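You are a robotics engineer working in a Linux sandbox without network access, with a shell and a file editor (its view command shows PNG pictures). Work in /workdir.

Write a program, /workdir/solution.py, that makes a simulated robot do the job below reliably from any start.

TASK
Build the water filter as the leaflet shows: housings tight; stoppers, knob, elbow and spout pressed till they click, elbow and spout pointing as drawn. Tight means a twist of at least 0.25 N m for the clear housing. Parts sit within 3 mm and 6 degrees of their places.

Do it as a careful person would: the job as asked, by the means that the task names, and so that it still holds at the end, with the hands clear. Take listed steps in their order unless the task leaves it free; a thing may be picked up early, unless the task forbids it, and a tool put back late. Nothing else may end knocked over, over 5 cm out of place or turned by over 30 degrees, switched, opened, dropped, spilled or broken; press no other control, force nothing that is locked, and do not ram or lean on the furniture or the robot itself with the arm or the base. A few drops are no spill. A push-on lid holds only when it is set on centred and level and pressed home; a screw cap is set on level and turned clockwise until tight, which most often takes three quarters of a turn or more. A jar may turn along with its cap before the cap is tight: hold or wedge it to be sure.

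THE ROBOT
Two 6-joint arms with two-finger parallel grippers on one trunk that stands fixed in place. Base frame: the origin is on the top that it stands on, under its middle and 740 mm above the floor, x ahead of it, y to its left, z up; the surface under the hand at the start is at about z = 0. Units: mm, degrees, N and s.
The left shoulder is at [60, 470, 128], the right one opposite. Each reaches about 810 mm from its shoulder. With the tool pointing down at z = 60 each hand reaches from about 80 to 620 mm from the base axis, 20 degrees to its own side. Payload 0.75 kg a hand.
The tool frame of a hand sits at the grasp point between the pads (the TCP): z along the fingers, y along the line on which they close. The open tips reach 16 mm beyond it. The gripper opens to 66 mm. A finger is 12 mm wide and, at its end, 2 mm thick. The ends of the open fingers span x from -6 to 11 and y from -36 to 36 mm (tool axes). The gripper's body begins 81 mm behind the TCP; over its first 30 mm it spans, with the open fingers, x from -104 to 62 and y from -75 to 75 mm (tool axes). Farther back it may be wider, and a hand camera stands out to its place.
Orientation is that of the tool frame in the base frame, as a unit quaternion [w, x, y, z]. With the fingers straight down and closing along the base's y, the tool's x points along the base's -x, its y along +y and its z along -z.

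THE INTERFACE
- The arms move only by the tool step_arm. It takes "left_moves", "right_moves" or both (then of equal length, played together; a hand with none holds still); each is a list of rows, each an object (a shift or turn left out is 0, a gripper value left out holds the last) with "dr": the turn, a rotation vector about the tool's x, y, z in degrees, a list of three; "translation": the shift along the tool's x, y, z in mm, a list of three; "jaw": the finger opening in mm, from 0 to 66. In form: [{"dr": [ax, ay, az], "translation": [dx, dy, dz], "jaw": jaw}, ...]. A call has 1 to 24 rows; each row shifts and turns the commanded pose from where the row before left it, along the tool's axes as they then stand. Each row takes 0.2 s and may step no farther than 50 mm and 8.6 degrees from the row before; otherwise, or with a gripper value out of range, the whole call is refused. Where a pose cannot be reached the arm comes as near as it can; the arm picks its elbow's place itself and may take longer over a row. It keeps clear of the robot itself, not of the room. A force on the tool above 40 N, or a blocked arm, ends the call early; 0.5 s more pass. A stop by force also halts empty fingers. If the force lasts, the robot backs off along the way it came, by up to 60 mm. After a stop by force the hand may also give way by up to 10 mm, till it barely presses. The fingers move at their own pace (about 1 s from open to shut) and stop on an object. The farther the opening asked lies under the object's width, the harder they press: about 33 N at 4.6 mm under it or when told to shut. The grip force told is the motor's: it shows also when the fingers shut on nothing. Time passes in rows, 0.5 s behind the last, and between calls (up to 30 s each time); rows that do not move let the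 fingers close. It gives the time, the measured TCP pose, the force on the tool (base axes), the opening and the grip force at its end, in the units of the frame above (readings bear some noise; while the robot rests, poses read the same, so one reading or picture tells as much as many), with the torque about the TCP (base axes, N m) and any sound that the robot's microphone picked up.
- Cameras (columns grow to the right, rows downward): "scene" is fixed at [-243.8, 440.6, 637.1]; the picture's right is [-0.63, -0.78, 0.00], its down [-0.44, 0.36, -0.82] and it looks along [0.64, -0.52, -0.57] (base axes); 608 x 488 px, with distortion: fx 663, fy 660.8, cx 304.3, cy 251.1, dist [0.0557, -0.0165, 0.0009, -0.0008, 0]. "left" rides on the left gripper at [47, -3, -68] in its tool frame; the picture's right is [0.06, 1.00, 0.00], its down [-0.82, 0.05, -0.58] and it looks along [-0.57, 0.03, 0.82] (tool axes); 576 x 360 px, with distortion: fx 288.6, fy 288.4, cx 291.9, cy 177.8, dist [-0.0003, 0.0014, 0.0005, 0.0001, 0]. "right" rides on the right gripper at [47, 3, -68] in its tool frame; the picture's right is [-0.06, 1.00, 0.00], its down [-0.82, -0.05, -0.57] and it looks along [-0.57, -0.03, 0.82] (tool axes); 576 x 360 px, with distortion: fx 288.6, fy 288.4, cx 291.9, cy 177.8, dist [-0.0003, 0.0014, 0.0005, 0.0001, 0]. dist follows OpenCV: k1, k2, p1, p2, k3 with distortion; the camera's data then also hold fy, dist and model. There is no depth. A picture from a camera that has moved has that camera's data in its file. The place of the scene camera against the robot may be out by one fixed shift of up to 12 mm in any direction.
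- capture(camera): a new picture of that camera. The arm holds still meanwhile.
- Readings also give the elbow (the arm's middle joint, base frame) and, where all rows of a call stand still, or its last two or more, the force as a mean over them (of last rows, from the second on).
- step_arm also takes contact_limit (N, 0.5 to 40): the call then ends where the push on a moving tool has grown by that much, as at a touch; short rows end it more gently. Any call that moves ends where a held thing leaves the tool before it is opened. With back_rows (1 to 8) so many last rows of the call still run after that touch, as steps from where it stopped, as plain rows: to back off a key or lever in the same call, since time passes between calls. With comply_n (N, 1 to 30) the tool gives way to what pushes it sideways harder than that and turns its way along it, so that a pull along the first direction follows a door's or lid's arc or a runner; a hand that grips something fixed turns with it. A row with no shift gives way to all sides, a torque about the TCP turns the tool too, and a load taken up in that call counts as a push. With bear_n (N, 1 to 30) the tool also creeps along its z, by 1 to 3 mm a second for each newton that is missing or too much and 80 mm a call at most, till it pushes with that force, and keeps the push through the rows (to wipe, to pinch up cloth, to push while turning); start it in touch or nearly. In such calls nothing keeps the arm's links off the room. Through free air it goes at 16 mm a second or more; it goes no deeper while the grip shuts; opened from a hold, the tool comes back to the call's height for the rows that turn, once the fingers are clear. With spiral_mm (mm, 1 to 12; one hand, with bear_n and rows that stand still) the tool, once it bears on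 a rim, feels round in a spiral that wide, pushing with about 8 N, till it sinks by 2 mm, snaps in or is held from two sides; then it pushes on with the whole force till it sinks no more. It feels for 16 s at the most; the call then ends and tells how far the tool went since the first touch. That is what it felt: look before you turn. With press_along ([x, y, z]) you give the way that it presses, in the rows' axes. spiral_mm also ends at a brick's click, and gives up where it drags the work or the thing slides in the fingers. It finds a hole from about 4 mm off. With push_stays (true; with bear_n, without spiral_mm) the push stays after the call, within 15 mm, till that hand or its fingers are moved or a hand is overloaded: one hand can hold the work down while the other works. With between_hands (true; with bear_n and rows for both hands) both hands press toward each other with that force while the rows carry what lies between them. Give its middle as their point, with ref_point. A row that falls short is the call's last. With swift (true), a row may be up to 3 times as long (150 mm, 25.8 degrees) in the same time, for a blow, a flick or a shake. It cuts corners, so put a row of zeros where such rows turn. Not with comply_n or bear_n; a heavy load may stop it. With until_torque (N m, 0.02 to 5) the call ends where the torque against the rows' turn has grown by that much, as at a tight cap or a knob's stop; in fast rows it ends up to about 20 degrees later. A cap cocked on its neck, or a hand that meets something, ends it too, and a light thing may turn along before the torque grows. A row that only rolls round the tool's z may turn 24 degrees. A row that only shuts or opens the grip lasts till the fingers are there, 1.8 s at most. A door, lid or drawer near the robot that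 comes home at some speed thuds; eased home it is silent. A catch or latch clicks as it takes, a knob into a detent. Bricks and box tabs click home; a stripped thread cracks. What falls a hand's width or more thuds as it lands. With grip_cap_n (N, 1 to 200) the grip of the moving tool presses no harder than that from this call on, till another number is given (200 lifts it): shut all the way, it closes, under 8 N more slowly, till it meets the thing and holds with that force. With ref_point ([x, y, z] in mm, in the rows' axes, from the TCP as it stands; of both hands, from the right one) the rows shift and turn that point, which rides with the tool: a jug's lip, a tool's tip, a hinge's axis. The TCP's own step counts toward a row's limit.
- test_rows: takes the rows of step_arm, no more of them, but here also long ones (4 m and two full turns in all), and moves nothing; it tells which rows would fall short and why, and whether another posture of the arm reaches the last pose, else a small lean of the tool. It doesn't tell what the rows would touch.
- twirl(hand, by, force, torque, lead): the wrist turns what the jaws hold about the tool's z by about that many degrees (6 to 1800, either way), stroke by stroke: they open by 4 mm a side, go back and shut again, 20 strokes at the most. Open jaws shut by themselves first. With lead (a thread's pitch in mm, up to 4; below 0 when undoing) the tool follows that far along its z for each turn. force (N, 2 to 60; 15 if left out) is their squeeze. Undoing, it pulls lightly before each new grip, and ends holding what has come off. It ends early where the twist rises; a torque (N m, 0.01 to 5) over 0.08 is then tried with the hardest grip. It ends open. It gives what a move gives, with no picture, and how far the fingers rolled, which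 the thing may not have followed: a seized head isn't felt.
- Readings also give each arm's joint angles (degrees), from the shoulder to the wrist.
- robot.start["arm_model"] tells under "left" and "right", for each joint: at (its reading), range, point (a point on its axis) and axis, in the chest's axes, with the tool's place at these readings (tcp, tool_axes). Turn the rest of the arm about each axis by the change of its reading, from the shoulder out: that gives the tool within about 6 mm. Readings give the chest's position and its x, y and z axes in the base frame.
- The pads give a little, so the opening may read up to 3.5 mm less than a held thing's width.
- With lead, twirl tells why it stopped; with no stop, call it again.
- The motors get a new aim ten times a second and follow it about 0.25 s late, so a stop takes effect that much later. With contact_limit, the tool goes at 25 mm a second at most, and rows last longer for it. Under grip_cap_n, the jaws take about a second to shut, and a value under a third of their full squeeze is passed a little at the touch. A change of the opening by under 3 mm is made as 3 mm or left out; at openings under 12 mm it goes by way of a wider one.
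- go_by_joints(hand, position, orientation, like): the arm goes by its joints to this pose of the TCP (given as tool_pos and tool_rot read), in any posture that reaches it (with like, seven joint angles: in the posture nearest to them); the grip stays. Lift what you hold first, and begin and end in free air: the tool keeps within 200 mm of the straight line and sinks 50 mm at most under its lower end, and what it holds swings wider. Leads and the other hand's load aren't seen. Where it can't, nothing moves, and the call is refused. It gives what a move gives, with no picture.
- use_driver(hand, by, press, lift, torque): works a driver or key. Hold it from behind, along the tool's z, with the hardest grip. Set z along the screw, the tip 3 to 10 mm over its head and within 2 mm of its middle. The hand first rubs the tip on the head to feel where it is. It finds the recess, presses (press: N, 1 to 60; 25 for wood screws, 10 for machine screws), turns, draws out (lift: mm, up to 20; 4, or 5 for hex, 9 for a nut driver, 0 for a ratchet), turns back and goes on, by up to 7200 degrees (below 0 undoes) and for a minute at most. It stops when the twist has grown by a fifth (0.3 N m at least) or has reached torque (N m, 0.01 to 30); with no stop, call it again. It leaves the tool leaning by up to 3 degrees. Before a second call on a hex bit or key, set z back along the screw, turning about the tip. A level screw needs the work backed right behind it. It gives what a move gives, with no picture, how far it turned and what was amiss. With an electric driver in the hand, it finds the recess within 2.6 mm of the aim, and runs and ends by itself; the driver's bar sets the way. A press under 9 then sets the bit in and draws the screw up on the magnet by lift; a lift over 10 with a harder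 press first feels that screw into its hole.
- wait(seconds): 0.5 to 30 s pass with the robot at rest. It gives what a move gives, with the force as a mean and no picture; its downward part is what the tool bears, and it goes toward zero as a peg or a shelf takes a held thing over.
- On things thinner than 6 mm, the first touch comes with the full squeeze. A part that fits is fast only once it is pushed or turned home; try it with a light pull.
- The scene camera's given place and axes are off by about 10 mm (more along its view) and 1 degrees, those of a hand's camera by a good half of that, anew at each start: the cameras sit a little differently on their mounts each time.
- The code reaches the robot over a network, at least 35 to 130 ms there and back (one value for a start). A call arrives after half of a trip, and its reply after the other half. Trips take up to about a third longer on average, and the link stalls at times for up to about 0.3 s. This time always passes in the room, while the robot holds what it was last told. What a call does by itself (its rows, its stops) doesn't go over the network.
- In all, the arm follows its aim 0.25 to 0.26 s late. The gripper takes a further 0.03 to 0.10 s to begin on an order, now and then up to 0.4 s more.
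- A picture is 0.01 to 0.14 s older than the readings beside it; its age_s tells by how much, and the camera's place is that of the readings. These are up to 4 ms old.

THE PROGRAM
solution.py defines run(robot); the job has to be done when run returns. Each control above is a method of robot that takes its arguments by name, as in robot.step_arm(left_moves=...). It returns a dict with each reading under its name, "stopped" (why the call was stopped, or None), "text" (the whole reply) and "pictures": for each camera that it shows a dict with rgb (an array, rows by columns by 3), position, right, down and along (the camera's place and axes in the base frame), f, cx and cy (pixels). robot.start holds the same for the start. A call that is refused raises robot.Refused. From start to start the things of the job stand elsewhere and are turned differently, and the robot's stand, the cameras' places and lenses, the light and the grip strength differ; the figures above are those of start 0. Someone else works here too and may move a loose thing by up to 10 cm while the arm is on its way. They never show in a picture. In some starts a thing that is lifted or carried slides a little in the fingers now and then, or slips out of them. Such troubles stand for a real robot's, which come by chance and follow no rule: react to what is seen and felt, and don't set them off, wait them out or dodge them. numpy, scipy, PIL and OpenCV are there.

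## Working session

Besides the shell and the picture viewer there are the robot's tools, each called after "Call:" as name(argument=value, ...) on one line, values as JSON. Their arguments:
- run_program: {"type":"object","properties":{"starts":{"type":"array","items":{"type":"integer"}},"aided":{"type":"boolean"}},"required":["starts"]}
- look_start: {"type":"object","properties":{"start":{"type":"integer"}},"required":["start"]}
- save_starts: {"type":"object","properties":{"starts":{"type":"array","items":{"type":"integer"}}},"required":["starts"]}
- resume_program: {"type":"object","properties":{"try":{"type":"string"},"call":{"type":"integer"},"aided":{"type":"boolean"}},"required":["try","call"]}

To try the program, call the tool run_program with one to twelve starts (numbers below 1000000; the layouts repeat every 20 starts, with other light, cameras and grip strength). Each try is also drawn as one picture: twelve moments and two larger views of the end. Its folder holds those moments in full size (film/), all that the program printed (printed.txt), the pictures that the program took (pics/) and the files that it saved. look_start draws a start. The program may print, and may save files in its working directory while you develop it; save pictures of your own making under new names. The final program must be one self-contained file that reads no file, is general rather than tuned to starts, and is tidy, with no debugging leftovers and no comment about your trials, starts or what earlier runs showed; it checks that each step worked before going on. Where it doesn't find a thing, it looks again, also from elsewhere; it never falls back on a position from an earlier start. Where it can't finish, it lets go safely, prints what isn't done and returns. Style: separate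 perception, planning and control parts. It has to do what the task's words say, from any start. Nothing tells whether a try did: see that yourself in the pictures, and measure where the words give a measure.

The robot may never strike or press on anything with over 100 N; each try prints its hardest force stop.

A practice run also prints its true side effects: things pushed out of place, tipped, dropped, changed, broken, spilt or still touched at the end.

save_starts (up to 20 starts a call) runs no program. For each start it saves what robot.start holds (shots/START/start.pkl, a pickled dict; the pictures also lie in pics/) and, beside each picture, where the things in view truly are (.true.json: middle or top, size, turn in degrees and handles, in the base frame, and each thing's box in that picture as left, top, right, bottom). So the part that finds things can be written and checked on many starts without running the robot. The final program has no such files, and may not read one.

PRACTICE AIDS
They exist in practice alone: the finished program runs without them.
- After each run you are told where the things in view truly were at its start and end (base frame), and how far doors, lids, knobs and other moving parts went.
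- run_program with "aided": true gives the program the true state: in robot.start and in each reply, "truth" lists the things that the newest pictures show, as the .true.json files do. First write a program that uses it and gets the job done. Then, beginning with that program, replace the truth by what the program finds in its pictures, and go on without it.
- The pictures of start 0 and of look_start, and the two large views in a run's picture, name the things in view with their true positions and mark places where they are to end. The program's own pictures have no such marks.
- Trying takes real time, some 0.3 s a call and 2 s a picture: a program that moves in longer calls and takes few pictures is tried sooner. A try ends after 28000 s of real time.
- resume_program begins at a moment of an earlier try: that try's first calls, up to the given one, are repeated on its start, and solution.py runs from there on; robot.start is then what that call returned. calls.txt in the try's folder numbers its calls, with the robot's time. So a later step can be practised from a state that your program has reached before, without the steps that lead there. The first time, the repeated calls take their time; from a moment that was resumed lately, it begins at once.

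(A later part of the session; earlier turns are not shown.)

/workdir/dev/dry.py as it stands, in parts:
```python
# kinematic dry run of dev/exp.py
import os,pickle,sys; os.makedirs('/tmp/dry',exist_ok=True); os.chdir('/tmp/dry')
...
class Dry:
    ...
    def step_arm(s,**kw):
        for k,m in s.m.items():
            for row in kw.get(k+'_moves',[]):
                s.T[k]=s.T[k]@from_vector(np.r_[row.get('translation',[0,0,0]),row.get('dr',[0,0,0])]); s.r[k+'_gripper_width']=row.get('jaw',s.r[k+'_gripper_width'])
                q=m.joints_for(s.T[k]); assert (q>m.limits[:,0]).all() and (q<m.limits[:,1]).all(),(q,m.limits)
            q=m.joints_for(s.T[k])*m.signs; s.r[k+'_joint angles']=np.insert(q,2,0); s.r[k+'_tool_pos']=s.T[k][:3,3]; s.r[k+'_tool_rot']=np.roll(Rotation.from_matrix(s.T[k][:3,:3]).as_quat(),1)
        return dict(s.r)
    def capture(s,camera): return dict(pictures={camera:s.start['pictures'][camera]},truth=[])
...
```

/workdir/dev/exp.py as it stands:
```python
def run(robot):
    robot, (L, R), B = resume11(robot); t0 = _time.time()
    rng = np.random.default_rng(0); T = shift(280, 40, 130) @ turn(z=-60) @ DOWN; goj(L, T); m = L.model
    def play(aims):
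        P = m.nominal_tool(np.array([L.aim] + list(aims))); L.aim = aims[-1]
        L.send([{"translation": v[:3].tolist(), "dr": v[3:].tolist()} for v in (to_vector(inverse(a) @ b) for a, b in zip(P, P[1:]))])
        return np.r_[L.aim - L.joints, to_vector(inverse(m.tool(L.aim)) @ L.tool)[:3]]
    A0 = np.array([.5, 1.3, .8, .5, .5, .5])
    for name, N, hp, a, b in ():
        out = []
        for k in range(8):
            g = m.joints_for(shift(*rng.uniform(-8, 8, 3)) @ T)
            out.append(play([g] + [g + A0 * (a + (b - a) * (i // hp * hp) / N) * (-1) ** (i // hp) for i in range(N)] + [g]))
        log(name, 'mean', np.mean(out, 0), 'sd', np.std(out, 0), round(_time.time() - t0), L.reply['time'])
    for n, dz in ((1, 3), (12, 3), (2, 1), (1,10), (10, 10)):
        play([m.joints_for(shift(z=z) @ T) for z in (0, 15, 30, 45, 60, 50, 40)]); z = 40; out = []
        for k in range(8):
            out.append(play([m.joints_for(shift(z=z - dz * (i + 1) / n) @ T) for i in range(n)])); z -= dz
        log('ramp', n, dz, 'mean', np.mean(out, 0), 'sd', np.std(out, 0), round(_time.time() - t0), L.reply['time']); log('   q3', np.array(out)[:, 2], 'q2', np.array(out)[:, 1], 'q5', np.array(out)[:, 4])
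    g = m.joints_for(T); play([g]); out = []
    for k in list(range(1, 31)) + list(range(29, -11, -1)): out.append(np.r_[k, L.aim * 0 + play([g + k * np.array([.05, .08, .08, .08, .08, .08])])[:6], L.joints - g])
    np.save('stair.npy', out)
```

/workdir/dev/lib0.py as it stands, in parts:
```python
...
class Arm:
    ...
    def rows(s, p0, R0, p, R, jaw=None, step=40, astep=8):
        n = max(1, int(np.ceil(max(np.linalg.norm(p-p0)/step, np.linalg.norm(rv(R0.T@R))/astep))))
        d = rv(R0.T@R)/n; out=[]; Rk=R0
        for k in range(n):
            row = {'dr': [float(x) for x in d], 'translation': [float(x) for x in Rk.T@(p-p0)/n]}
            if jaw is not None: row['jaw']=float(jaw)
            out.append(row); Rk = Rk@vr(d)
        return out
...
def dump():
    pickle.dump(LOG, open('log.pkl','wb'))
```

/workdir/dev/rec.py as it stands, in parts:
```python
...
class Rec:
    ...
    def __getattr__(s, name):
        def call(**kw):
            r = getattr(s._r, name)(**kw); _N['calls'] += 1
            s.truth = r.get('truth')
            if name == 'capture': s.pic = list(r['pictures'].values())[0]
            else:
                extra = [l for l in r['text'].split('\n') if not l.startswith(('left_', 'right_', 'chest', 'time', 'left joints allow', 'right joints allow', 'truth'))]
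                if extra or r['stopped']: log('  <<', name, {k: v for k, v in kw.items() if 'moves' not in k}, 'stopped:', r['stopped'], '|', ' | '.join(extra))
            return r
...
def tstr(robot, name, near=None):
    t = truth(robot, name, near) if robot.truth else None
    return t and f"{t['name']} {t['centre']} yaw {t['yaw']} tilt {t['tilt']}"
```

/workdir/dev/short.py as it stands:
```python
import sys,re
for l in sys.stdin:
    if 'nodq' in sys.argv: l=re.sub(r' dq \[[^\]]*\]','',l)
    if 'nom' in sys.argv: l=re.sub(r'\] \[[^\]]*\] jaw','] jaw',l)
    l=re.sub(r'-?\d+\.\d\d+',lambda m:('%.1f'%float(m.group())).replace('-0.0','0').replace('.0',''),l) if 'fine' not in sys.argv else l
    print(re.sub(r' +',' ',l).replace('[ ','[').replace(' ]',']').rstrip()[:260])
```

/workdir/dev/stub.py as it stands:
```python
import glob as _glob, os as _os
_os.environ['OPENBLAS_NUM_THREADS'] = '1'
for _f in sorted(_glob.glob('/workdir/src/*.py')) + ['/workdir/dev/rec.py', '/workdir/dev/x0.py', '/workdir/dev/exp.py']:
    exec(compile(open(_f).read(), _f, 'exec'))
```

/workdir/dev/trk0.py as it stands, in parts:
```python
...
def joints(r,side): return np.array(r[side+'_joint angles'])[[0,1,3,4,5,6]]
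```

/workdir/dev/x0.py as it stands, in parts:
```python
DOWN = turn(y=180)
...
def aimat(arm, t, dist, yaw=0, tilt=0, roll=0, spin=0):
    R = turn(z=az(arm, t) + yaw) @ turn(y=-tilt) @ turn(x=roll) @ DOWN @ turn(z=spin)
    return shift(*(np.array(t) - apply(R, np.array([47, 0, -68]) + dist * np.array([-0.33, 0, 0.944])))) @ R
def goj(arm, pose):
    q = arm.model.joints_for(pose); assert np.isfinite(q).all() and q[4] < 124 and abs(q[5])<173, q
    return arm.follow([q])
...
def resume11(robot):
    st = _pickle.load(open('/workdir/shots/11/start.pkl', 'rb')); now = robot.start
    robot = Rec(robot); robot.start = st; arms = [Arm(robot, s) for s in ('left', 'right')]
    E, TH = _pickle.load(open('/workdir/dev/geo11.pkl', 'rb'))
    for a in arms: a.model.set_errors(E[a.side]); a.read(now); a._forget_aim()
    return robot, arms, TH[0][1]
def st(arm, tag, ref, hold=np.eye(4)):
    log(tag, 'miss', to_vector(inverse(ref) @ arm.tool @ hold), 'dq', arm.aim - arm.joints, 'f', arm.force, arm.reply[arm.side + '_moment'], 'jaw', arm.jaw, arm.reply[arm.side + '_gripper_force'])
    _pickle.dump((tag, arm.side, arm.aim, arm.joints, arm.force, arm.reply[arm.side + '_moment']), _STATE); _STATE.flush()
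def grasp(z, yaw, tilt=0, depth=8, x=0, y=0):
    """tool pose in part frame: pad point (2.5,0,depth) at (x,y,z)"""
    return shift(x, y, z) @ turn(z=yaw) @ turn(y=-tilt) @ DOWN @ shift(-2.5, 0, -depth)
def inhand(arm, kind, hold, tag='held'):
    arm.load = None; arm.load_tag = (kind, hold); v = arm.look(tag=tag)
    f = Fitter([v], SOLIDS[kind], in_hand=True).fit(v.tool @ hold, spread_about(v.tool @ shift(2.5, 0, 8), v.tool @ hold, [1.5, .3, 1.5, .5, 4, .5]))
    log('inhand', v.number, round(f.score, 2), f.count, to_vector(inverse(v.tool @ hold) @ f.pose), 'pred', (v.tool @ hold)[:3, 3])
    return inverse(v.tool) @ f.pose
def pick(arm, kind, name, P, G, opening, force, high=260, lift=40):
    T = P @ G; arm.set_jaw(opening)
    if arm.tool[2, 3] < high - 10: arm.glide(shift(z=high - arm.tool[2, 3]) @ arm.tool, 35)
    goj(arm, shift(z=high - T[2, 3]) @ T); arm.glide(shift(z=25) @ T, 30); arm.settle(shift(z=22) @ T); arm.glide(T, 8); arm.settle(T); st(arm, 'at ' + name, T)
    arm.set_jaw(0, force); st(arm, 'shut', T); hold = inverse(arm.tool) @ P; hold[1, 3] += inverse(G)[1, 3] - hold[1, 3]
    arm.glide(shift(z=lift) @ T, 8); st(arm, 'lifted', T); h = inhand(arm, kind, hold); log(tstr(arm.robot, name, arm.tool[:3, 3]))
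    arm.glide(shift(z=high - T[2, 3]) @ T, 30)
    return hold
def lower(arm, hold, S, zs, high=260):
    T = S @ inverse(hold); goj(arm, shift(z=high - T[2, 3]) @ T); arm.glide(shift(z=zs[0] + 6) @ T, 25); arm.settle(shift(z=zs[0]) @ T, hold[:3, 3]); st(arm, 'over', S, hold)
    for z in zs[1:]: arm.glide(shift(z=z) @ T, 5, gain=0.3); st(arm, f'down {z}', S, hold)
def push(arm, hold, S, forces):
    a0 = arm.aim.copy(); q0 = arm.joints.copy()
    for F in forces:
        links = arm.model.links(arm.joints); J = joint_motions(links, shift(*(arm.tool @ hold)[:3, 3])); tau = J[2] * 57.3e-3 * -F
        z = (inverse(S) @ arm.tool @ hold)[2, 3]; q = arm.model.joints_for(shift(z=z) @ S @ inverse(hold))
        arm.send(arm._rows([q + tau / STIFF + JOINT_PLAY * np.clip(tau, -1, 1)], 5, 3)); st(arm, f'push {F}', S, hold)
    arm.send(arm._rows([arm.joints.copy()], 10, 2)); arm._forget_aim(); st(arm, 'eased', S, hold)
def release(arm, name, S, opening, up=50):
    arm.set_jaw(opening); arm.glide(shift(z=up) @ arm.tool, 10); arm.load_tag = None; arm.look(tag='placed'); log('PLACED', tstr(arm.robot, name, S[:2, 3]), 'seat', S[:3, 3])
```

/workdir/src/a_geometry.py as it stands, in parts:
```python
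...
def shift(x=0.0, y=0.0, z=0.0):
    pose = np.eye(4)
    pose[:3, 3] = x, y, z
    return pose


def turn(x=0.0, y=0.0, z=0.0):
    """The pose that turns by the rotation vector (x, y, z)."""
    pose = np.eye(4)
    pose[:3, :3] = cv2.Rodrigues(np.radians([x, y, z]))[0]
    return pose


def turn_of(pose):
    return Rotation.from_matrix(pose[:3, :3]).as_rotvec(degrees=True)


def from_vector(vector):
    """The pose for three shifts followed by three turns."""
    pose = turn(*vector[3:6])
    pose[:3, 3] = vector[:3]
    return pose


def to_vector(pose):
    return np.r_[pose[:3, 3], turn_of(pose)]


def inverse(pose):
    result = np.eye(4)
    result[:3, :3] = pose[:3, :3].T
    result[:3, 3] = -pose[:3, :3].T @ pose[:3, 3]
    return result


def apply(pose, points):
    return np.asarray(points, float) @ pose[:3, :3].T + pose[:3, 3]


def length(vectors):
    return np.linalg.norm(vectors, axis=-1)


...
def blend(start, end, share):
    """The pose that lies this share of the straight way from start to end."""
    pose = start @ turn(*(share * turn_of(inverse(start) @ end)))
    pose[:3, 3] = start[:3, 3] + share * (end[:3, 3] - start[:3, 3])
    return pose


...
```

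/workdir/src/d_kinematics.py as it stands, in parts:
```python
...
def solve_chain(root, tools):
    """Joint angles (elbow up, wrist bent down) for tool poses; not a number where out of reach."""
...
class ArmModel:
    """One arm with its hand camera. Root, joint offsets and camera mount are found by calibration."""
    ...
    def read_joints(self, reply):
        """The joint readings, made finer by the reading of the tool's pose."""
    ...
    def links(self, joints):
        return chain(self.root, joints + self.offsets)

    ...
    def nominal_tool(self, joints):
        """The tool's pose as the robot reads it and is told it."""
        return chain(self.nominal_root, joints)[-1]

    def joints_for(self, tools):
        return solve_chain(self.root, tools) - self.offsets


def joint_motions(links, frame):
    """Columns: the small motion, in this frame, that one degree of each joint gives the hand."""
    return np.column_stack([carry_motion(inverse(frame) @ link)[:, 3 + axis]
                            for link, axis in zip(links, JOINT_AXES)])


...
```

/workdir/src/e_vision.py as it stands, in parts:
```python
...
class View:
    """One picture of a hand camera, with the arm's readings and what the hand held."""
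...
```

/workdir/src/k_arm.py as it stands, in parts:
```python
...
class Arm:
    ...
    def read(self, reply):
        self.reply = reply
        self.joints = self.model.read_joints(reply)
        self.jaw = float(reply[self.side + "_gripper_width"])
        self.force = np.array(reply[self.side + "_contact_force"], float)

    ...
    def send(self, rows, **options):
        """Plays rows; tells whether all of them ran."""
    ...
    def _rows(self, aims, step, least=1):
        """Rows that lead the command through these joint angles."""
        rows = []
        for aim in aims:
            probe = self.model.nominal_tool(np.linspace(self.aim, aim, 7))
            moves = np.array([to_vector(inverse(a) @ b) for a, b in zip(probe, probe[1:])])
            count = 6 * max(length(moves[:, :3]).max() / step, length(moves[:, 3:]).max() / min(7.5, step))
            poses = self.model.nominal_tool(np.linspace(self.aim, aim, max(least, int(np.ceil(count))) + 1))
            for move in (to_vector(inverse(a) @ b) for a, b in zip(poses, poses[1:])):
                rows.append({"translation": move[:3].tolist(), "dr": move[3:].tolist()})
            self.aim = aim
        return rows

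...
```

```bash
cd /workdir && python3 - <<'E'
s=open('dev/exp.py').read()
a=s.index("        P = m.nominal_tool(np.array([L.aim]"); b=s.index("        return np.r_[L.aim")
s=s[:a]+'''        rows = []
        if not hasattr(L, 'cmd'): L.cmd = m.nominal_tool(L.aim)
        for P in m.nominal_tool(np.array(aims)):
            v = np.round(to_vector(inverse(L.cmd) @ P), 1); L.cmd = L.cmd @ from_vector(v); rows.append({"translation": v[:3].tolist(), "dr": v[3:].tolist()})
        L.aim = solve_chain(m.nominal_root, L.cmd); L.send(rows)
'''+s[b:]
s=s.replace("a, b in ():","a, b in (('d16', 16, 1, .9, 0),):").replace("(10, 10))","(10, 10), (1, -5), (4, -5))")
open('dev/exp.py','w').write(s)
E
python3 dev/dry.py 11
```

```text
ok {'calls': 143, 'views': 0}
```

Call:
resume_program(try="009_start11", call=29, aided=true)

```text
start 11: the program crashed; ended at 175 s after 64 calls; force stops 0; side effects: none; picture: runs/013_start11/film.png
truly, at the start (base frame, mm): filter base middle [293.0, 7.0, 33.0], turned 26.0 degrees; seal ring middle [266.0, 374.0, 14.0], turned -90.0 degrees; sediment cartridge middle [443.0, 206.0, 49.0], turned -90.0 degrees; seal ring middle [266.0, 290.0, 14.0], turned -90.0 degrees; carbon cartridge middle [443.0, 374.0, 49.0], turned -90.0 degrees; seal ring middle [266.0, 206.0, 14.0], turned -90.0 degrees; ceramic cartridge middle [443.0, 290.0, 49.0], turned -90.0 degrees; drip catcher middle [263.0, -390.0, 14.0], turned -90.0 degrees; green stopper middle [363.0, 374.0, 13.0], turned -90.0 degrees; clear housing middle [446.0, -266.0, 72.0], turned -90.0 degrees; green stopper middle [334.0, 327.0, 13.0], turned 64.0 degrees; clear housing middle [446.0, -350.0, 72.0], turned -90.0 degrees; green stopper middle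 [331.0, 231.0, 13.0], turned -13.0 degrees; clear housing middle [446.0, -434.0, 72.0], turned -90.0 degrees; inlet elbow middle [353.0, -245.0, 12.0], turned 6.0 degrees; valve knob middle [298.0, -312.0, 13.0], turned 121.0 degrees
truly, at the end (base frame, mm): filter base middle [293.0, 7.0, 33.0], turned 26.0 degrees; seal ring middle [266.0, 374.0, 14.0], turned -90.0 degrees; sediment cartridge middle [443.0, 206.0, 49.0], turned -90.0 degrees; seal ring middle [266.0, 290.0, 14.0], turned -90.0 degrees; carbon cartridge middle [443.0, 374.0, 49.0], turned -90.0 degrees; seal ring middle [266.0, 206.0, 14.0], turned -90.0 degrees; ceramic cartridge middle [443.0, 290.0, 49.0], turned -90.0 degrees; drip catcher middle [263.0, -390.0, 14.0], turned -90.0 degrees; green stopper middle [363.0, 374.0, 13.0], turned -90.0 degrees; clear housing middle [446.0, -266.0, 72.0], turned -90.0 degrees; green stopper middle [334.0, 327.0, 13.0], turned 64.0 degrees; clear housing middle [446.0, -350.0, 72.0], turned -90.0 degrees; green stopper middle [331.0, 231.0, 13.0], turned -13.0 degrees; clear housing middle [446.0, -434.0, 72.0], turned -90.0 degrees; inlet elbow middle [353.0, -245.0, 12.0], turned 6.0 degrees; valve knob middle [298.0, -312.0, 13.0], turned 121.0 degrees
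Traceback (most recent call last):
  File "/workdir/dev/exp.py", line 19, in run
    play([m.joints_for(shift(z=z) @ T) for z in (0, 15, 30, 45, 60, 50, 40)]); z = 40; out = []
    ~~~~^^^^^^^^^^^^^^^^^^^^^^^^^^^^^^^^^^^^^^^^^^^^^^^^^^^^^^^^^^^^^^^^^^^^^
  File "/workdir/dev/exp.py", line 9, in play
    L.aim = solve_chain(m.nominal_root, L.cmd); L.send(rows)
                                                ~~~~~~^^^^^^
  File "/workdir/src/k_arm.py", line 41, in send
    self.read(self.robot.step_arm(**{self.side + "_moves": rows[first:first + 24]}, **options))
              ~~~~~~~~~~~~~~~~~~~^^^^^^^^^^^^^^^^^^^^^^^^^^^^^^^^^^^^^^^^^^^^^^^^^^^^^^^^^^^^^
  File "/workdir/dev/rec.py", line 13, in call
    r = getattr(s._r, name)(**kw); _N['calls'] += 1
Refused: row 1 steps farther than a row can; nothing moved
```

```bash
cd /workdir; python3 dev/short.py fine < runs/013_start11/log.txt; python3 -c "
import numpy as np
a=np.load('runs/013_start11/stair.npy')
for j in range(6): print(j+1,' '.join(str(int(round(x*100))) for x in a[:,1+j]))"
```

```text
[9] d16 mean [0.41 -0.23 -0.65 -0.28 -0.23 0.38 3.7 -2.25 5.17] sd [0.08 0.28 0.12 0.08 0.15 0.1 0.3 0.7 1.9] 25 90.1
[18] ramp 1 3 mean [0.36 0.22 -0.5 -0.24 -0.44 0.4 3.63 -1.94 0.65] sd [0.01 0.08 0.16 0.05 0.1 0.08 0.33 0.12 1.06] 31 98.5
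[18] q3 [-0.27 -0.46 -0.51 -0.87 -0.46 -0.56 -0.43 -0.41] q2 [0.13 0.13 0.18 0.21 0.25 0.23 0.28 0.38] q5 [-0.53 -0.51 -0.42 -0.2 -0.53 -0.4 -0.45 -0.44]
[27] ramp 12 3 mean [0.44 0.18 -0.59 -0.34 -0.1 0.45 2.81 -2.34 1.48] sd [0.01 0.08 0.2 0.03 0.12 0.08 0.42 0.07 1.56] 48 124.6
[27] q3 [-0.71 -0.63 -0.6 -0.94 -0.7 -0.36 -0.54 -0.25] q2 [0.1 0.11 0.11 0.14 0.19 0.22 0.28 0.31] q5 [-0.03 -0.16 -0.04 0.12 -0.15 -0.2 -0.06 -0.29]
[36] ramp 2 1 mean [0.43 0.1 -0.38 -0.32 -0.36 0.61 2.88 -2.34 1.12] sd [0.01 0.01 0.23 0.01 0.13 0.04 0.4 0.1 1.2] 54 134.7
[36] q3 [-0.06 -0.28 -0.53 -0.75 -0.6 -0.46 -0.27 -0.11] q2 [0.08 0.08 0.09 0.09 0.11 0.11 0.1 0.12] q5 [-0.52 -0.44 -0.22 -0.13 -0.31 -0.36 -0.37 -0.55]
[45] ramp 1 10 mean [0.4 0.43 -0.14 -0.25 -0.49 0.34 2.39 -2.3 -2.97] sd [0.02 0.17 0.14 0.03 0.17 0.13 0.42 0.1 1.69] 60 143.4
[45] q3 [-0.3 -0.22 -0.19 -0.09 -0.06 -0.14 -0.26 0.18] q2 [0.13 0.27 0.45 0.47 0.4 0.67 0.65 0.41] q5 [-0.3 -0.29 -0.35 -0.5 -0.43 -0.64 -0.61 -0.82]
[54] ramp 10 10 mean [0.46 -0.05 -0.37 -0.34 -0.35 0.49 2.85 -2.55 2.3] sd [0.03 0.47 0.17 0.04 0.16 0.14 0.51 0.33 3.88] 74 166.2
[54] q3 [-0.24 -0.32 -0.42 -0.49 -0.53 -0.35 -0.02 -0.61] q2 [-0.73 -0.61 -0.42 -0.17 0.18 0.42 0.3 0.62] q5 [-0.35 -0.57 -0.26 -0.29 -0.32 -0.35 -0.61 -0.07]
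[63] ramp 1 -5 mean [0.35 -0.54 -1.11 -0.24 0.06 0.29 3.01 -1.96 10.28] sd [0.01 0.24 0.3 0.02 0.25 0.13 0.35 0.07 3.33] 80 174.7
[63] q3 [-1.22 -1.49 -1.41 -0.92 -1.15 -1.36 -0.76 -0.6] q2 [-0.88 -0.75 -0.71 -0.62 -0.53 -0.4 -0.29 -0.13] q5 [0.31 0.37 0.35 -0.05 -0.06 0.09 -0.15 -0.4]Traceback (most recent call last):
  File "<string>", line 3, in <module>
    a=np.load('runs/013_start11/stair.npy')
    fid = stack.enter_context(open(os.fspath(file), "rb"))
                              ~~~~^^^^^^^^^^^^^^^^^^^^^^^
FileNotFoundError: [Errno 2] No such file or directory: 'runs/013_start11/stair.npy'
```

```bash
cd /workdir
cat > src/k_arm.py <<'E'


# =============================================================================
# Control, part one: moving one soft arm to true poses.
# =============================================================================

JOINT_PLAY = np.array([0.08, 0.65, 0.25, 0.08, 0.08, 0.1])
JOINT_STIFFNESS = np.radians([150.0, 350.0, 250.0, 40.0, 55.0, 12.0])
JAW_OPEN = 66.0


class Arm:
    """Sends rows to one arm, keeps track of what it was told and closes the loop on its readings."""

    def __init__(self, robot, side):
        self.robot, self.side = robot, side
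        self.model = ArmModel(side, robot.start)
        self.load = None
        self.sounds = []
        self.read(robot.start)
        self._forget_command()

    def read(self, reply):
        self.reply = reply
        self.joints = self.model.read_joints(reply)
        self.jaw = float(reply[self.side + "_gripper_width"])
        self.force = np.array(reply[self.side + "_contact_force"], float)
        self.moment = np.array(reply[self.side + "_moment"], float)
        self.sounds += [line for line in reply["text"].splitlines() if line.startswith("heard")]

    def _forget_command(self):
        self.command = self.model.nominal_tool(self.joints)
        self.goal, self.sag, self.leaning = self.joints.copy(), np.zeros(6), np.zeros(6)

    @property
    def aim(self):
        return solve_chain(self.model.nominal_root, self.command)

    @property
    def tool(self):
        return self.model.tool(self.joints)

    def look(self):
        picture = self.robot.capture(camera=self.side)["pictures"][self.side]
        return View(picture, self.model, self.joints, self.jaw, self.load)

    def send(self, rows, **options):
        """Plays rows; tells whether all of them ran."""
        for first in range(0, len(rows), 24):
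            self.read(self.robot.step_arm(**{self.side + "_moves": rows[first:first + 24]}, **options))
            if self.reply["stopped"]:
                self._forget_command()
                return False
        return True

    def drive(self, aims, step, least=1):
        """Leads the command through these joint angles. The robot takes rows to a tenth."""
        rows = []
        for here, there in zip([self.aim, *aims], aims):
            probe = self.model.nominal_tool(np.linspace(here, there, 7))
            moves = np.array([to_vector(inverse(a) @ b) for a, b in zip(probe, probe[1:])])
            count = 6 * max(length(moves[:, :3]).max() / step, length(moves[:, 3:]).max() / min(7.8, step))
            for pose in self.model.nominal_tool(np.linspace(here, there, max(least, int(np.ceil(count))) + 1)[1:]):
                move = np.round(to_vector(inverse(self.command) @ pose), 1)
                self.command = self.command @ from_vector(move)
                rows.append({"translation": move[:3].tolist(), "dr": move[3:].tolist()})
        return self.send(rows)

    def follow(self, path, step=35.0, learn=0.6):
        """Goes through joint angles, leading each joint by its sag and play, and learns the sag."""
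        aims, last = [], self.joints
        for goal in path:
            self.leaning = np.clip(self.leaning + (goal - last) / 0.12, -1, 1)
            aims.append(goal + self.sag + JOINT_PLAY * self.leaning)
            self.goal = last = goal
        done = self.drive(aims, step)
        self.sag += learn * np.clip(self.goal - self.joints, -1.5, 1.5)
        return done

    def glide(self, pose, step=15.0, learn=0.6):
        """Goes to a true pose in a straight line."""
        start = self.model.tool(self.goal)
        move = to_vector(inverse(start) @ pose)
        count = max(1, int(np.ceil(max(length(move[:3]) / (0.9 * step), length(move[3:]) / 6.5))))
        poses = np.array([blend(start, pose, (k + 1) / count) for k in range(count)])
        return self.follow(self.model.joints_for(poses), step, learn)

    def bear(self, pose, force, point=(0, 0, 0)):
        """Holds a pose while this point of the tool frame pushes with a force, given in base axes."""
        self.goal = self.model.joints_for(pose)
        levers = np.degrees(joint_motions(self.model.links(self.goal), shift(*apply(pose, point)))[:3]) / 1000
        strain = levers.T @ force / JOINT_STIFFNESS
        self.leaning = np.clip(self.leaning + strain / 0.2, -1, 1)
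        return self.drive([self.goal + self.sag + JOINT_PLAY * self.leaning + strain], 4.0, 2)

    def settle(self, pose, point=(0, 0, 0), sideways=0.6, upward=1.5, tries=6):
        """Corrects until this point of the tool frame rests where the pose puts it."""
        for _ in range(tries):
            miss = apply(pose, point) - apply(self.tool, point)
            if length(miss[:2]) < sideways and abs(miss[2]) < upward and length(turn_of(inverse(pose) @ self.tool)) < 1:
                return True
            if not self.glide(pose):
                break
        return False

    def set_jaw(self, opening, force=None):
        self.send([{"jaw": float(opening)}], **({} if force is None else {"grip_cap_n": force}))
E
python3 - <<'E'
s=open('/workdir/dev/x0.py').read()
s=s.replace('_forget_aim()\n    return','_forget_command()\n    return').replace('gain=0.3','learn=0.3')
a=s.index('def push('); b=s.index('def release(')
s=s[:a]+'''def push(arm, hold, S, forces):
    for F in forces:
        z = max((inverse(S) @ arm.tool @ hold)[2, 3], -3); arm.bear(shift(z=z) @ S @ inverse(hold), np.array([0, 0, -F]), hold[:3, 3]); st(arm, f'push {F}', S, hold)
    arm.bear(arm.tool, np.zeros(3)); st(arm, 'eased', S, hold)
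'''+s[b:]
s=s.replace("h = inhand(arm, kind, hold); log","hold = inhand(arm, kind, hold); log").replace("[1.5, .3, 1.5, .5, 4, .5]","[2, .3, 5, .5, 4, .5]")
s=s.replace("for z in zs[1:]: arm.glide(shift(z=z) @ T, 5, learn=0.3)","for z in zs[1:]: arm.glide(shift(z=z) @ T, 8, learn=0.3 * (arm.force[2] < 6))")
open('/workdir/dev/x0.py','w').write(s)
E
cat > dev/exp.py <<'E'
def run(robot):
    robot, (L, R), B = resume11(robot)
    S = B @ shift(*NECKS[1], 131) @ turn(z=-61); hold = inverse(grasp(18, -25, depth=15.7))
    L.set_jaw(0, 200); lower(L, hold, S, (10, 6, 3, 0), 200); push(L, hold, S, (5, 10, 15, 20, 25, 30, 33)); release(L, 'stopper', S, 0); L.set_jaw(60)
    goj(L, shift(300, 380, 250) @ DOWN)
    G = grasp(128, 25, depth=9)
    hold = pick(R, 'housing', 'housing', shift(446.3, -265.8, 4), G, 60, 200, high=275)
    S = B @ shift(*NECKS[0], 37) @ turn(z=-26 + 75 - 25 + 150)
    lower(R, hold, S, (114, 110, 105, 100, 90, 70, 50, 30, 20, 15, 12, 9, 6), 280); push(R, hold, S, (3, 6)); inhand(R, 'housing', hold)
    for stroke in range(2):
        for a in range(20, 301, 20):
            z = max((inverse(S) @ R.tool @ hold)[2, 3], -3); Sa = S @ turn(z=-a)
            R.bear(shift(z=z) @ Sa @ inverse(hold), np.array([0, 0, -3.]), hold[:3, 3]); st(R, f'turn {a}', Sa, hold)
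            if abs((R.aim - R.joints)[5]) > 3: break
        R.bear(R.tool, np.zeros(3)); inhand(R, 'housing', hold); log(tstr(robot, 'housing', S[:2, 3])); R.set_jaw(56)
        if a < 300: break
        T = shift(z=z) @ S @ G; goj(R, T); R.settle(T); R.set_jaw(0); hold = inverse(R.tool) @ shift(z=z) @ S
    release(R, 'housing', S, 60)
E
sed -i 's/range(20, 301, 20)/range(10, 301, 10)/' dev/exp.py
python3 dev/dry.py 11
```

```text
numpy/linalg/_linalg.py:2431: RuntimeWarning: invalid value encountered in det
  r = _umath_linalg.det(a, signature=signature)
Traceback (most recent call last):
  File "/workdir/dev/dry.py", line 18, in <module>
    run(Dry(int(sys.argv[1]))); print('ok',_N)
    ~~~^^^^^^^^^^^^^^^^^^^^^^^
  File "/workdir/dev/exp.py", line 9, in run
    lower(R, hold, S, (114, 110, 105, 100, 90, 70, 50, 30, 20, 15, 12, 9, 6), 280); push(R, hold, S, (3, 6)); inhand(R, 'housing', hold)
    ~~~~~^^^^^^^^^^^^^^^^^^^^^^^^^^^^^^^^^^^^^^^^^^^^^^^^^^^^^^^^^^^^^^^^^^^^^^^^^
  File "/workdir/dev/x0.py", line 56, in lower
    T = S @ inverse(hold); goj(arm, shift(z=high - T[2, 3]) @ T); arm.glide(shift(z=zs[0] + 6) @ T, 25); arm.settle(shift(z=zs[0]) @ T, hold[:3, 3]); st(arm, 'over', S, hold)
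                                                                  ~~~~~~~~~^^^^^^^^^^^^^^^^^^^^^^^^^^^^
  File "/workdir/src/k_arm.py", line 86, in glide
    return self.follow(self.model.joints_for(poses), step, learn)
           ~~~~~~~~~~~^^^^^^^^^^^^^^^^^^^^^^^^^^^^^^^^^^^^^^^^^^^
  File "/workdir/src/k_arm.py", line 76, in follow
    done = self.drive(aims, step)
  File "/workdir/src/k_arm.py", line 61, in drive
    moves = np.array([to_vector(inverse(a) @ b) for a, b in zip(probe, probe[1:])])
                      ~~~~~~~~~^^^^^^^^^^^^^^^^
  File "/workdir/src/a_geometry.py", line 38, in to_vector
    return np.r_[pose[:3, 3], turn_of(pose)]
                              ~~~~~~~^^^^^^
  File "/workdir/src/a_geometry.py", line 27, in turn_of
    return Rotation.from_matrix(pose[:3, :3]).as_rotvec(degrees=True)
           ~~~~~~~~~~~~~~~~~~~~^^^^^^^^^^^^^^
  File "scipy/spatial/transform/_rotation.pyx", line 1159, in scipy.spatial.transform._rotation.Rotation.from_matrix
numpy.linalg.LinAlgError: SVD did not converge
```

```bash
cd /workdir && python3 - <<'E'
s=open('dev/exp.py').read()
s=s.replace("shift(446.3, -265.8, 4), G,","shift(446.3, -265.8, 4), grasp(128, 25, 20, depth=9.5),").replace("+ 150)\n",")\n")
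s=s.replace("    for stroke in range(2):\n","""    z = (inverse(S) @ R.tool @ hold)[2, 3]; release(R, 'housing', S, 60, 25); S = S @ turn(z=150)
    for stroke in range(2):
        T = shift(z=z) @ S @ G; goj(R, shift(z=25) @ T); R.glide(T); R.settle(T); R.set_jaw(0); hold = inverse(R.tool) @ shift(z=z) @ S
""")
s=s.replace("        T = shift(z=z) @ S @ G; goj(R, T); R.settle(T); R.set_jaw(0); hold = inverse(R.tool) @ shift(z=z) @ S\n","")
open('dev/exp.py','w').write(s)
E
python3 dev/dry.py 11
```

```text
ok {'calls': 161, 'views': 7}
```

Call:
resume_program(try="010_start11", call=301, aided=true)

```text
start 11: the program ran to its end; ended at 555 s after 143 calls; force stops 0; side effects: none; picture: runs/014_start11/film.png
truly, at the start (base frame, mm): filter base middle [293.0, 7.0, 33.0], turned 26.0 degrees; seal ring middle [266.0, 374.0, 14.0], turned -90.0 degrees; sediment cartridge middle [443.0, 206.0, 49.0], turned -90.0 degrees; seal ring middle [266.0, 290.0, 14.0], turned -90.0 degrees; carbon cartridge middle [443.0, 374.0, 49.0], turned -90.0 degrees; seal ring middle [266.0, 206.0, 14.0], turned -90.0 degrees; ceramic cartridge middle [443.0, 290.0, 49.0], turned -90.0 degrees; drip catcher middle [263.0, -390.0, 14.0], turned -90.0 degrees; green stopper middle [363.0, 374.0, 13.0], turned -90.0 degrees; clear housing middle [446.0, -266.0, 72.0], turned -90.0 degrees; green stopper middle [334.0, 327.0, 13.0], turned 64.0 degrees; clear housing middle [446.0, -350.0, 72.0], turned -90.0 degrees; green stopper middle [331.0, 231.0, 13.0], turned -13.0 degrees; clear housing middle [446.0, -434.0, 72.0], turned -90.0 degrees; inlet elbow middle [353.0, -245.0, 12.0], turned 6.0 degrees; valve knob middle [298.0, -312.0, 13.0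], turned 121.0 degrees
truly, at the end (base frame, mm): filter base middle [293.0, 7.0, 33.0], turned 26.0 degrees; seal ring middle [363.0, 79.0, 35.0], turned -127.0 degrees; sediment cartridge middle [192.0, -3.0, 94.0], turned -133.0 degrees; seal ring middle [279.0, 37.0, 35.0], turned -126.0 degrees; carbon cartridge middle [278.0, 38.0, 94.0], turned -126.0 degrees; seal ring middle [192.0, -4.0, 35.0], turned -126.0 degrees; ceramic cartridge middle [389.0, 8.0, 48.0], turned 34.0 degrees; drip catcher middle [263.0, -390.0, 14.0], turned -90.0 degrees; green stopper middle [192.0, -3.0, 140.0], turned -131.0 degrees; clear housing middle [192.0, -3.0, 109.0], turned 79.0 degrees; green stopper middle [278.0, 38.0, 140.0], turned 30.0 degrees; clear housing middle [446.0, -350.0, 72.0], turned -90.0 degrees; green stopper middle [331.0, 231.0, 13.0], turned -13.0 degrees; clear housing middle [446.0, -434.0, 72.0], turned -90.0 degrees; inlet elbow middle [353.0, -245.0, 12.0], turned 6.0 degrees; valve knob middle [298.0, -312.0, 13.0], turned 121.0 degrees
```

```bash
cd /workdir; python3 dev/short.py nodq nom < runs/014_start11/log.txt | grep -v "] turn"; python3 dev/short.py fine < runs/014_start11/log.txt | grep "] turn" | sed 's/jaw.*//' | awk 'NR%2==0 || NR>22'
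```

```text
[6] over miss [0 -0.4 8.8 0 0.1 0.1] f [5. -11. -0.1] jaw 0.0 25.5
[7] down 6 miss [0. 0.4 7.4 0.1 0 -0.2] f [7.4 -16.5 2.4] jaw 0.0 25.6
[8] down 3 miss [0.5 0.4 5 0 -0.1 -0.2] f [6.2 -14.2 3.] jaw 0.0 25.5
[9] down 0 miss [0.8 0.5 0.7 -0.1 -0.2 -0.1] f [3.5 -4.8 -0.5] jaw 0.0 25.5
[10] push 5 miss [0.7 0.5 0.7 -0.2 -0.2 -0.1] f [0.3 -1.3 6.8] jaw 0.0 25.7
[11] push 10 miss [0.3 0.9 0.8 -0.2 -0.1 -0.2] f [-2.1 3.1 9.4] jaw 0.0 26.3
[12] push 15 miss [0.4 0.7 0.7 -0.3 -0.1 -0.2] f [-1. 4.7 12.6] jaw 0.0 25.5
[13] push 20 miss [0.5 0.9 0.7 -0.3 -0.1 0.1] f [3. -6. 20.5] jaw 0.0 26.2
[14] push 25 miss [0.2 0.9 0.7 -0.2 -0.1 0] f [-0.9 0.1 22.9] jaw 0.0 25.9
[15] push 30 miss [0.3 0.9 0.6 -0.3 -0.2 -0.1] f [5.3 -13. 32.] jaw 0.0 26.2
[16] push 33 miss [0.2 0.9 0.7 -0.3 -0.2 -0.] f [-0.5 -0.3 29.7] jaw 0.0 25.1
[17] eased miss [0.2 0.7 0.7 -0.4 -0.3 0] f [5.4 -11.9 9.4] jaw 0.0 25.8
[20] PLACED green stopper [278.0, 38.0, 140.0] yaw 30.0 tilt 0 seat [277.8 37.9 131.1]
[28] at housing miss [-0.7 -0.1 -0.8 0 -0.1 0] f [0.8 -0.9 3.8] jaw 60.1 0.1
[29] shut miss [-0.2 -0.4 -0.3 0.3 -0.1 0] f [-1.6 -0.9 3.] jaw 49.3 32.4
[30] lifted miss [-11.9 -0.3 -36.2 0.3 0.2 0.2] f [2.5 1.4 -7.4] jaw 49.3 33.2
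[31] inhand 1 0.6 568 [-1.3 1.1 0.2 0.2 0.6 0] pred [444.9 -267.3 41.7]
[31] clear housing [446.0, -266.0, 110.0] yaw -92.0 tilt 0
[40] over miss [0 -2.2 113.5 -0.4 0 -0.2] f [-1.8 -4.5 -3.5] jaw 49.3 32.3
[41] down 110 miss [1.4 0.4 109.5 0.1 -0.1 -0.2] f [5.5 14.8 5.] jaw 49.3 33.0
[42] down 105 miss [0.8 0.4 105.3 0.1 -0.1 -0.2] f [5.3 14.2 5.3] jaw 49.3 32.5
[43] down 100 miss [-0.3 -0.2 100.7 0.1 -0.1 -0.2] f [4.4 13.5 4.6] jaw 49.3 32.8
[44] down 90 miss [-0.6 1.2 89.9 0 -0.1 0] f [4.8 13.3 4.9] jaw 49.3 32.8
[45] down 70 miss [-0.5 1.2 70.5 -0.1 -0.1 0.3] f [4.4 14.4 2.7] jaw 49.3 32.2
[46] down 50 miss [-0.6 0.3 50.5 0 0.2 0.1] f [4.2 12.1 3.] jaw 49.3 32.9
[47] down 30 miss [-0.3 -0.2 30 0 0.1 0] f [2.2 7.4 2.5] jaw 49.3 33.2
[48] down 20 miss [0.1 -1.1 20.1 0.1 -0.1 -0.3] f [0.7 1.1 3.5] jaw 49.3 32.6
[49] down 15 miss [1.4 -1.2 16.3 0 -0.3 -0.4] f [-1.3 -3.3 0.7] jaw 49.3 32.9
[50] down 12 miss [1.6 -1.1 13.6 0 -0.2 -0.3] f [-0.3 -0.8 2.9] jaw 49.3 32.8
[51] down 9 miss [1.6 -1.2 12 -0.1 -0.2 0.1] f [0.3 0.5 4.3] jaw 49.3 32.4
[52] down 6 miss [5.6 1.1 12.4 0.5 -0.9 -0.5] f [2.7 4.5 12.8] jaw 49.3 32.7
[53] push 3 miss [0.6 -1.4 11.8 0.1 -0.1 -0.4] f [0.5 -1.3 8.2] jaw 49.3 33.1
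[54] push 6 miss [-0.8 -2. 11.6 0. 0.1 -0.5] f [-0.6 -2. 10.2] jaw 49.3 33.1
[55] eased miss [-0.1 -1.8 11.7 0.1 0 -0.7] f [2.5 6.6 10.5] jaw 49.3 32.7
[56] inhand 2 0.6 565 [-3.7 -3.5 0.7 -1.6 1.6 0] pred [193.3 -4 48.8]
[59] PLACED clear housing [192.0, -4.0, 114.0] yaw -43.0 tilt 0 seat [192 -2.8 37.1]
[100] inhand 4 0.7 654 [1.2 0.3 -3.3 0.1 -0.2 0] pred [191.4 -2.6 45.8]
[100] clear housing [192.0, -3.0, 112.0] yaw 19.0 tilt 0
[139] inhand 5 0.6 656 [1.6 0.5 -3 0.2 -0.5 0.] pred [191.6 -2.1 43]
[139] clear housing [192.0, -3.0, 109.0] yaw 79.0 tilt 0
[143] PLACED clear housing [192.0, -3.0, 109.0] yaw 79.0 tilt 0 seat [192 -2.8 37.1]
[70] turn 20 miss [-0.31 -0.03 11.44 -0.08 0.09 0.2] dq [0.03 0.86 -0.51 0.81 0.42 0.17] f [-1.1 -7.7 1.6] [0.4, 0.08, 0.02] 
[72] turn 40 miss [-0.37 0.01 11.36 -0.02 0.1 0.06] dq [0.01 0.79 -0.38 0.88 0.28 -0.08] f [-1.6 -6.6 2.2] [0.56, 0.07, 0.0] 
[74] turn 60 miss [-0.75 0.37 10.99 0.1 0.21 0.26] dq [-0. 0.66 -0.18 0.95 0.02 0.12] f [-3.6 -11.8 1.3] [0.2, -0.07, 0.07] 
[76] turn 80 miss [-1.12 0.53 10.81 0.02 0.37 0.17] dq [-0.03 0.6 -0.12 0.96 -0.15 0.02] f [-3.9 -13.4 0.5] [0.6, -0.19, 0.05] 
[78] turn 100 miss [-1.55 0.26 10.61 -0.15 0.44 0.38] dq [-0.1 0.62 -0.12 1.06 -0.21 0.17] f [-2.2 -9.5 3.4] [-0.21, -0.2, 0.06] 
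[80] turn 120 miss [-1.68 0.06 10.79 -0.22 0.38 0.15] dq [-0.11 0.64 -0.12 1.02 -0.25 -0.07] f [1.6 2.5 13.1] [-0.38, 0.07, 0.07] 
[82] turn 140 miss [-1.77 0.03 10.41 -0.32 0.42 0.26] dq [-0.14 0.46 0.11 0.99 -0.44 0.01] f [-0.8 -5. 3.3] [0.14, 0.16, 0.04] 
[84] turn 160 miss [-1.5 -0.36 10.14 -0.36 0.21 0.3] dq [-0.11 0.56 -0.04 0.89 -0.28 0.06] f [-0.1 -1.5 7.6] [0.11, 0.11, 0.07] 
[86] turn 180 miss [-1.41 -0.93 10. -0.46 0.16 0.34] dq [-0.09 0.42 0.19 0.84 -0.49 0.11] f [0.7 4.4 12.5] [-0.33, -0.19, 0.08] 
[88] turn 200 miss [-1.35 -0.79 9.73 -0.44 -0. 0.42] dq [-0.13 0.39 0.24 0.81 -0.47 0.13] f [-3.2 -10.5 0.9] [0.59, 0.0, 0.04] 
[90] turn 220 miss [-1.12 -1.38 9.46 -0.57 -0.02 0.62] dq [-0.05 0.21 0.52 0.65 -0.72 0.38] f [2.5 6.4 14.7] [-0.67, 0.11, 0.11] 
[91] turn 230 miss [-1.09 -0.79 9.38 -0.21 -0.04 0.43] dq [-0.08 0.52 0.02 0.69 -0.18 0.17] f [3.6 9.2 13.5] [-0.65, 0.04, 0.07] 
[92] turn 240 miss [-1.16 -0.53 9.26 -0.09 0.02 0.48] dq [-0.07 0.59 -0.08 0.68 0.01 0.31] f [1.7 4.5 13.1] [-0.43, 0.07, 0.1] 
[93] turn 250 miss [-1.34 -0.54 9.21 -0.07 0.03 0.15] dq [-0.05 0.57 -0.03 0.61 0. -0.01] f [-1.1 -3.8 4.4] [0.25, -0.05, 0.06] 
[94] turn 260 miss [-1.16 -0.83 9.08 -0.19 -0.02 0.25] dq [-0.03 0.42 0.2 0.6 -0.21 0.11] f [-3.3 -8.1 3.] [0.59, -0.23, 0.02] 
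[95] turn 270 miss [-0.79 -1.08 8.99 -0.21 -0.03 0.35] dq [0.01 0.54 -0.01 0.55 -0.01 0.23] f [2.2 7.1 14.7] [-0.51, 0.12, 0.1] 
[96] turn 280 miss [-0.64 -0.8 8.88 -0.12 -0.13 0.32] dq [-0.03 0.44 0.17 0.68 -0.14 0.16] f [0.7 2.7 9.9] [0.22, -0.12, 0.04] 
[97] turn 290 miss [-0.57 -0.89 8.8 -0.09 -0.1 0.52] dq [0. 0.51 0.05 0.62 -0.01 0.39] f [1.1 2.9 10.4] [0.02, 0.02, 0.03] 
[98] turn 300 miss [-0.22 -0.61 8.74 -0.06 -0.18 0.42] dq [0.02 0.42 0.2 0.66 -0.16 0.3] f [2.1 6.9 12.5] [-0.31, 0.04, 0.08] 
[108] turn 10 miss [0.05 0.06 8.65 -0.03 -0.02 0.65] dq [-0.28 -0.2 -0.03 0.97 0.06 0.28] f [-0.4 4.3 0.7] [-0.28, -0.16, 0.1] 
[109] turn 20 miss [0.32 0.03 8.32 -0.08 -0.03 0.72] dq [-0.32 0.39 -0.14 1. 0.16 0.35] f [-2.3 -5.7 0.7] [-0.27, -0.39, 0.07] 
[110] turn 30 miss [0.33 0.04 8.28 -0.09 -0.08 0.61] dq [-0.29 0.42 -0.15 0.94 0.16 0.27] f [-2.3 -3.4 2.] [-0.4, -0.02, 0.09] 
[111] turn 40 miss [0.56 -0.03 8.2 -0.12 -0.16 0.6] dq [-0.27 0.41 -0.12 0.91 0.14 0.28] f [-2.6 -8.1 -0.1] [0.0, -0.08, 0.04] 
[112] turn 50 miss [0.46 0.3 7.96 -0.07 -0.15 0.24] dq [-0.28 0.46 -0.23 0.93 0.21 -0.08] f [-3. -9.5 0.2] [0.07, -0.07, 0.02] 
[113] turn 60 miss [0.74 0.3 8.06 0.01 -0.26 0.52] dq [-0.23 0.34 0.02 0.82 0. 0.23] f [-3.2 -10.9 0.4] [0.4, -0.11, 0.03] 
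[114] turn 70 miss [0.77 0.47 7.97 0.06 -0.27 0.4] dq [-0.24 0.38 -0.09 0.81 0.1 0.12] f [-1.8 -7. 0.4] [0.44, -0.19, 0.04] 
[115] turn 80 miss [0.55 0.6 7.75 0.09 -0.29 0.37] dq [-0.22 0.45 -0.22 0.81 0.23 0.11] f [-0.1 0.5 3.2] [0.05, -0.07, 0.08] 
[116] turn 90 miss [0.3 0.61 7.61 0.07 -0.26 0.35] dq [-0.23 0.47 -0.24 0.84 0.21 0.08] f [0. -1.1 3.1] [-0.03, -0.04, 0.08] 
[117] turn 100 miss [-0. 0.59 7.7 0.08 -0.24 0.47] dq [-0.24 0.55 -0.33 0.9 0.25 0.1] f [-3.2 -9.1 -0.4] [0.48, -0.36, 0.04] 
[118] turn 110 miss [-0.09 0.42 7.75 0.03 -0.22 0.48] dq [-0.26 0.54 -0.32 0.93 0.23 0.09] f [0.3 4.4 6.4] [-0.04, -0.11, 0.06] 
[119] turn 120 miss [0.11 0.75 7.56 0.08 -0.27 0.54] dq [-0.31 0.58 -0.42 0.95 0.38 0.1] f [-2. -4.4 0.3] [0.03, -0.52, 0.08] 
[120] turn 130 miss [-0.14 0.99 7.48 0.11 -0.25 0.47] dq [-0.32 0.58 -0.41 0.9 0.33 0.02] f [-1.8 -3.8 2.6] [-0.08, -0.07, 0.02] 
[121] turn 140 miss [-0.32 0.74 7.45 0.15 -0.22 0.62] dq [-0.3 0.59 -0.42 0.94 0.33 0.19] f [-2.1 -1.9 1.4] [-0.17, -0.58, 0.06] 
[122] turn 150 miss [-0.43 0.82 7.41 0.22 -0.16 0.92] dq [-0.3 0.54 -0.34 0.92 0.29 0.49] f [-4.4 -10.4 -0.3] [0.24, -0.61, 0.03] 
[123] turn 160 miss [-0.8 0.75 7.23 0.14 -0.05 0.43] dq [-0.32 0.43 -0.2 0.91 0.14 -0.03] f [-3.5 -9.2 0.6] [0.35, -0.21, 0.02] 
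[124] turn 170 miss [-0.93 0.55 7.1 0.1 0.05 0.69] dq [-0.32 0.31 0.03 0.92 -0.05 0.23] f [0.3 2.3 5.5] [-0.05, -0.19, 0.03] 
[125] turn 180 miss [-0.91 0.33 7.02 0.08 0.05 0.52] dq [-0.29 0.36 -0.05 0.88 0.02 0.09] f [2.4 9.4 12.2] [-0.04, -0.05, 0.07] 
[126] turn 190 miss [-1.09 0.5 6.86 0.16 0.06 0.51] dq [-0.3 0.39 -0.12 0.87 0.13 0.06] f [-0.3 1.3 5.9] [0.0, -0.15, 0.05] 
[127] turn 200 miss [-0.91 0.44 6.96 0.16 0.09 0.28] dq [-0.28 0.33 0.03 0.88 0.01 -0.16] f [2.3 5. 11.1] [-0.03, -0.14, 0.05] 
[128] turn 210 miss [-0.86 0.38 6.83 0.12 0.07 0.55] dq [-0.28 0.32 -0. 0.88 0.09 0.11] f [2.9 9.5 10.3] [0.13, 0.01, 0.04] 
[129] turn 220 miss [-1.35 0.02 6.67 0.01 0.16 0.54] dq [-0.29 0.2 0.19 0.83 -0.1 0.08] f [-0.2 2. 5.8] [0.68, -0.13, 0.04] 
[130] turn 230 miss [-1.41 -0.15 6.69 0.03 0.19 0.43] dq [-0.27 0.33 0.02 0.79 0.06 -0.01] f [0.9 2.3 6.] [0.28, -0.07, 0.06] 
[131] turn 240 miss [-1.29 -0.04 6.74 0.09 0.17 0.81] dq [-0.28 0.33 0.03 0.84 0.09 0.35] f [2. 7.1 9.7] [0.1, -0.12, 0.02] 
[132] turn 250 miss [-1.06 -0.25 6.63 0.01 0.1 0.63] dq [-0.29 0.2 0.2 0.88 -0.07 0.17] f [-0.3 1.3 5.9] [0.63, -0.27, 0.03] 
[133] turn 260 miss [-0.82 -0.42 6.47 -0.05 0.06 0.77] dq [-0.28 0.21 0.17 0.9 -0.04 0.31] f [0.3 1.7 6.6] [0.62, -0.27, 0.04] 
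[134] turn 270 miss [-0.66 -0.39 6.29 -0.07 0.03 0.62] dq [-0.25 0.14 0.28 0.89 -0.14 0.18] f [0.3 3.7 6.4] [0.55, -0.31, 0.03] 
[135] turn 280 miss [-0.59 -0.53 5.91 -0.12 -0.06 0.77] dq [-0.25 -0.02 0.49 0.87 -0.31 0.32] f [2.6 7.1 11.8] [0.04, -0.26, 0.04] 
[136] turn 290 miss [-0.81 -0.75 5.91 -0.1 0.06 0.58] dq [-0.26 0.16 0.28 0.87 -0.09 0.22] f [2.9 8.1 12.6] [-0.36, 0.02, 0.08] 
[137] turn 300 miss [-0.64 -0.61 5.78 -0.07 0.09 0.46] dq [-0.24 0.21 0.19 0.88 -0.01 0.11] f [-0.5 -0.4 4.8] [0.45, -0.3, 0.03] 
```

```bash
cd /workdir
cp dev/exp.py dev/exp014.py; sed -i "s/            if name == 'capture': s.pic = list(r\['pictures'\].values())\[0\]/            if name == 'capture':\n                s.pic = list(r['pictures'].values())[0]\n                if 'heard' in r.get('text', ''): log('CAPTURE', r['text'][:300])/" dev/rec.py
cat > dev/exp.py <<'E'
def run(robot):
    robot, (L, R), B = resume11(robot); out = []
    T0 = shift(190, 170, 135) @ turn(z=78) @ turn(y=-75) @ DOWN
    goj(L, aimat(L, apply(T0, (0, 0, -130)), 330, 0, 8)); goj(R, shift(250, -50, 260) @ turn(z=70) @ turn(y=-45) @ DOWN); R.set_jaw(46)
    for a in list(range(-165, 166, 15)) + [90, 0]:
        if len(out) == 23: R.set_jaw(0)
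        goj(R, T0 @ turn(z=a)); L.look(tag=a); out.append(R.model.links(R.joints))
    _pickle.dump(out, open('links.pkl', 'wb'))
E
python3 dev/dry.py 11
```

```text
Traceback (most recent call last):
  File "/workdir/dev/dry.py", line 18, in <module>
    run(Dry(int(sys.argv[1]))); print('ok',_N)
    ~~~^^^^^^^^^^^^^^^^^^^^^^^
  File "/workdir/dev/exp.py", line 7, in run
    goj(R, T0 @ turn(z=a)); L.look(tag=a); out.append(R.model.links(R.joints))
    ~~~^^^^^^^^^^^^^^^^^^^
  File "/workdir/dev/x0.py", line 9, in goj
    return arm.follow([q])
           ~~~~~~~~~~^^^^^
  File "/workdir/src/k_arm.py", line 76, in follow
    done = self.drive(aims, step)
  File "/workdir/src/k_arm.py", line 67, in drive
    return self.send(rows)
           ~~~~~~~~~^^^^^^
  File "/workdir/src/k_arm.py", line 50, in send
    self.read(self.robot.step_arm(**{self.side + "_moves": rows[first:first + 24]}, **options))
              ~~~~~~~~~~~~~~~~~~~^^^^^^^^^^^^^^^^^^^^^^^^^^^^^^^^^^^^^^^^^^^^^^^^^^^^^^^^^^^^^
  File "/workdir/dev/rec.py", line 13, in call
    r = getattr(s._r, name)(**kw); _N['calls'] += 1
  File "/workdir/dev/dry.py", line 12, in step_arm
    q=m.joints_for(s.T[k]); assert (q>m.limits[:,0]).all() and (q<m.limits[:,1]).all(),(q,m.limits)
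                                   ^^^^^^^^^^^^^^^^^^^^^^^^^^^^^^^^^^^^^^^^^^^^^^^^^^^
AssertionError: (array([  77.18,   31.6 ,   91.9 , -176.35,   19.3 ,   15.87]), array([[-175.,  175.],
       [-104.,   70.],
       [   2.,  178.],
       [-175.,  175.],
       [-105.,  126.],
       [-175.,  175.]]))
```

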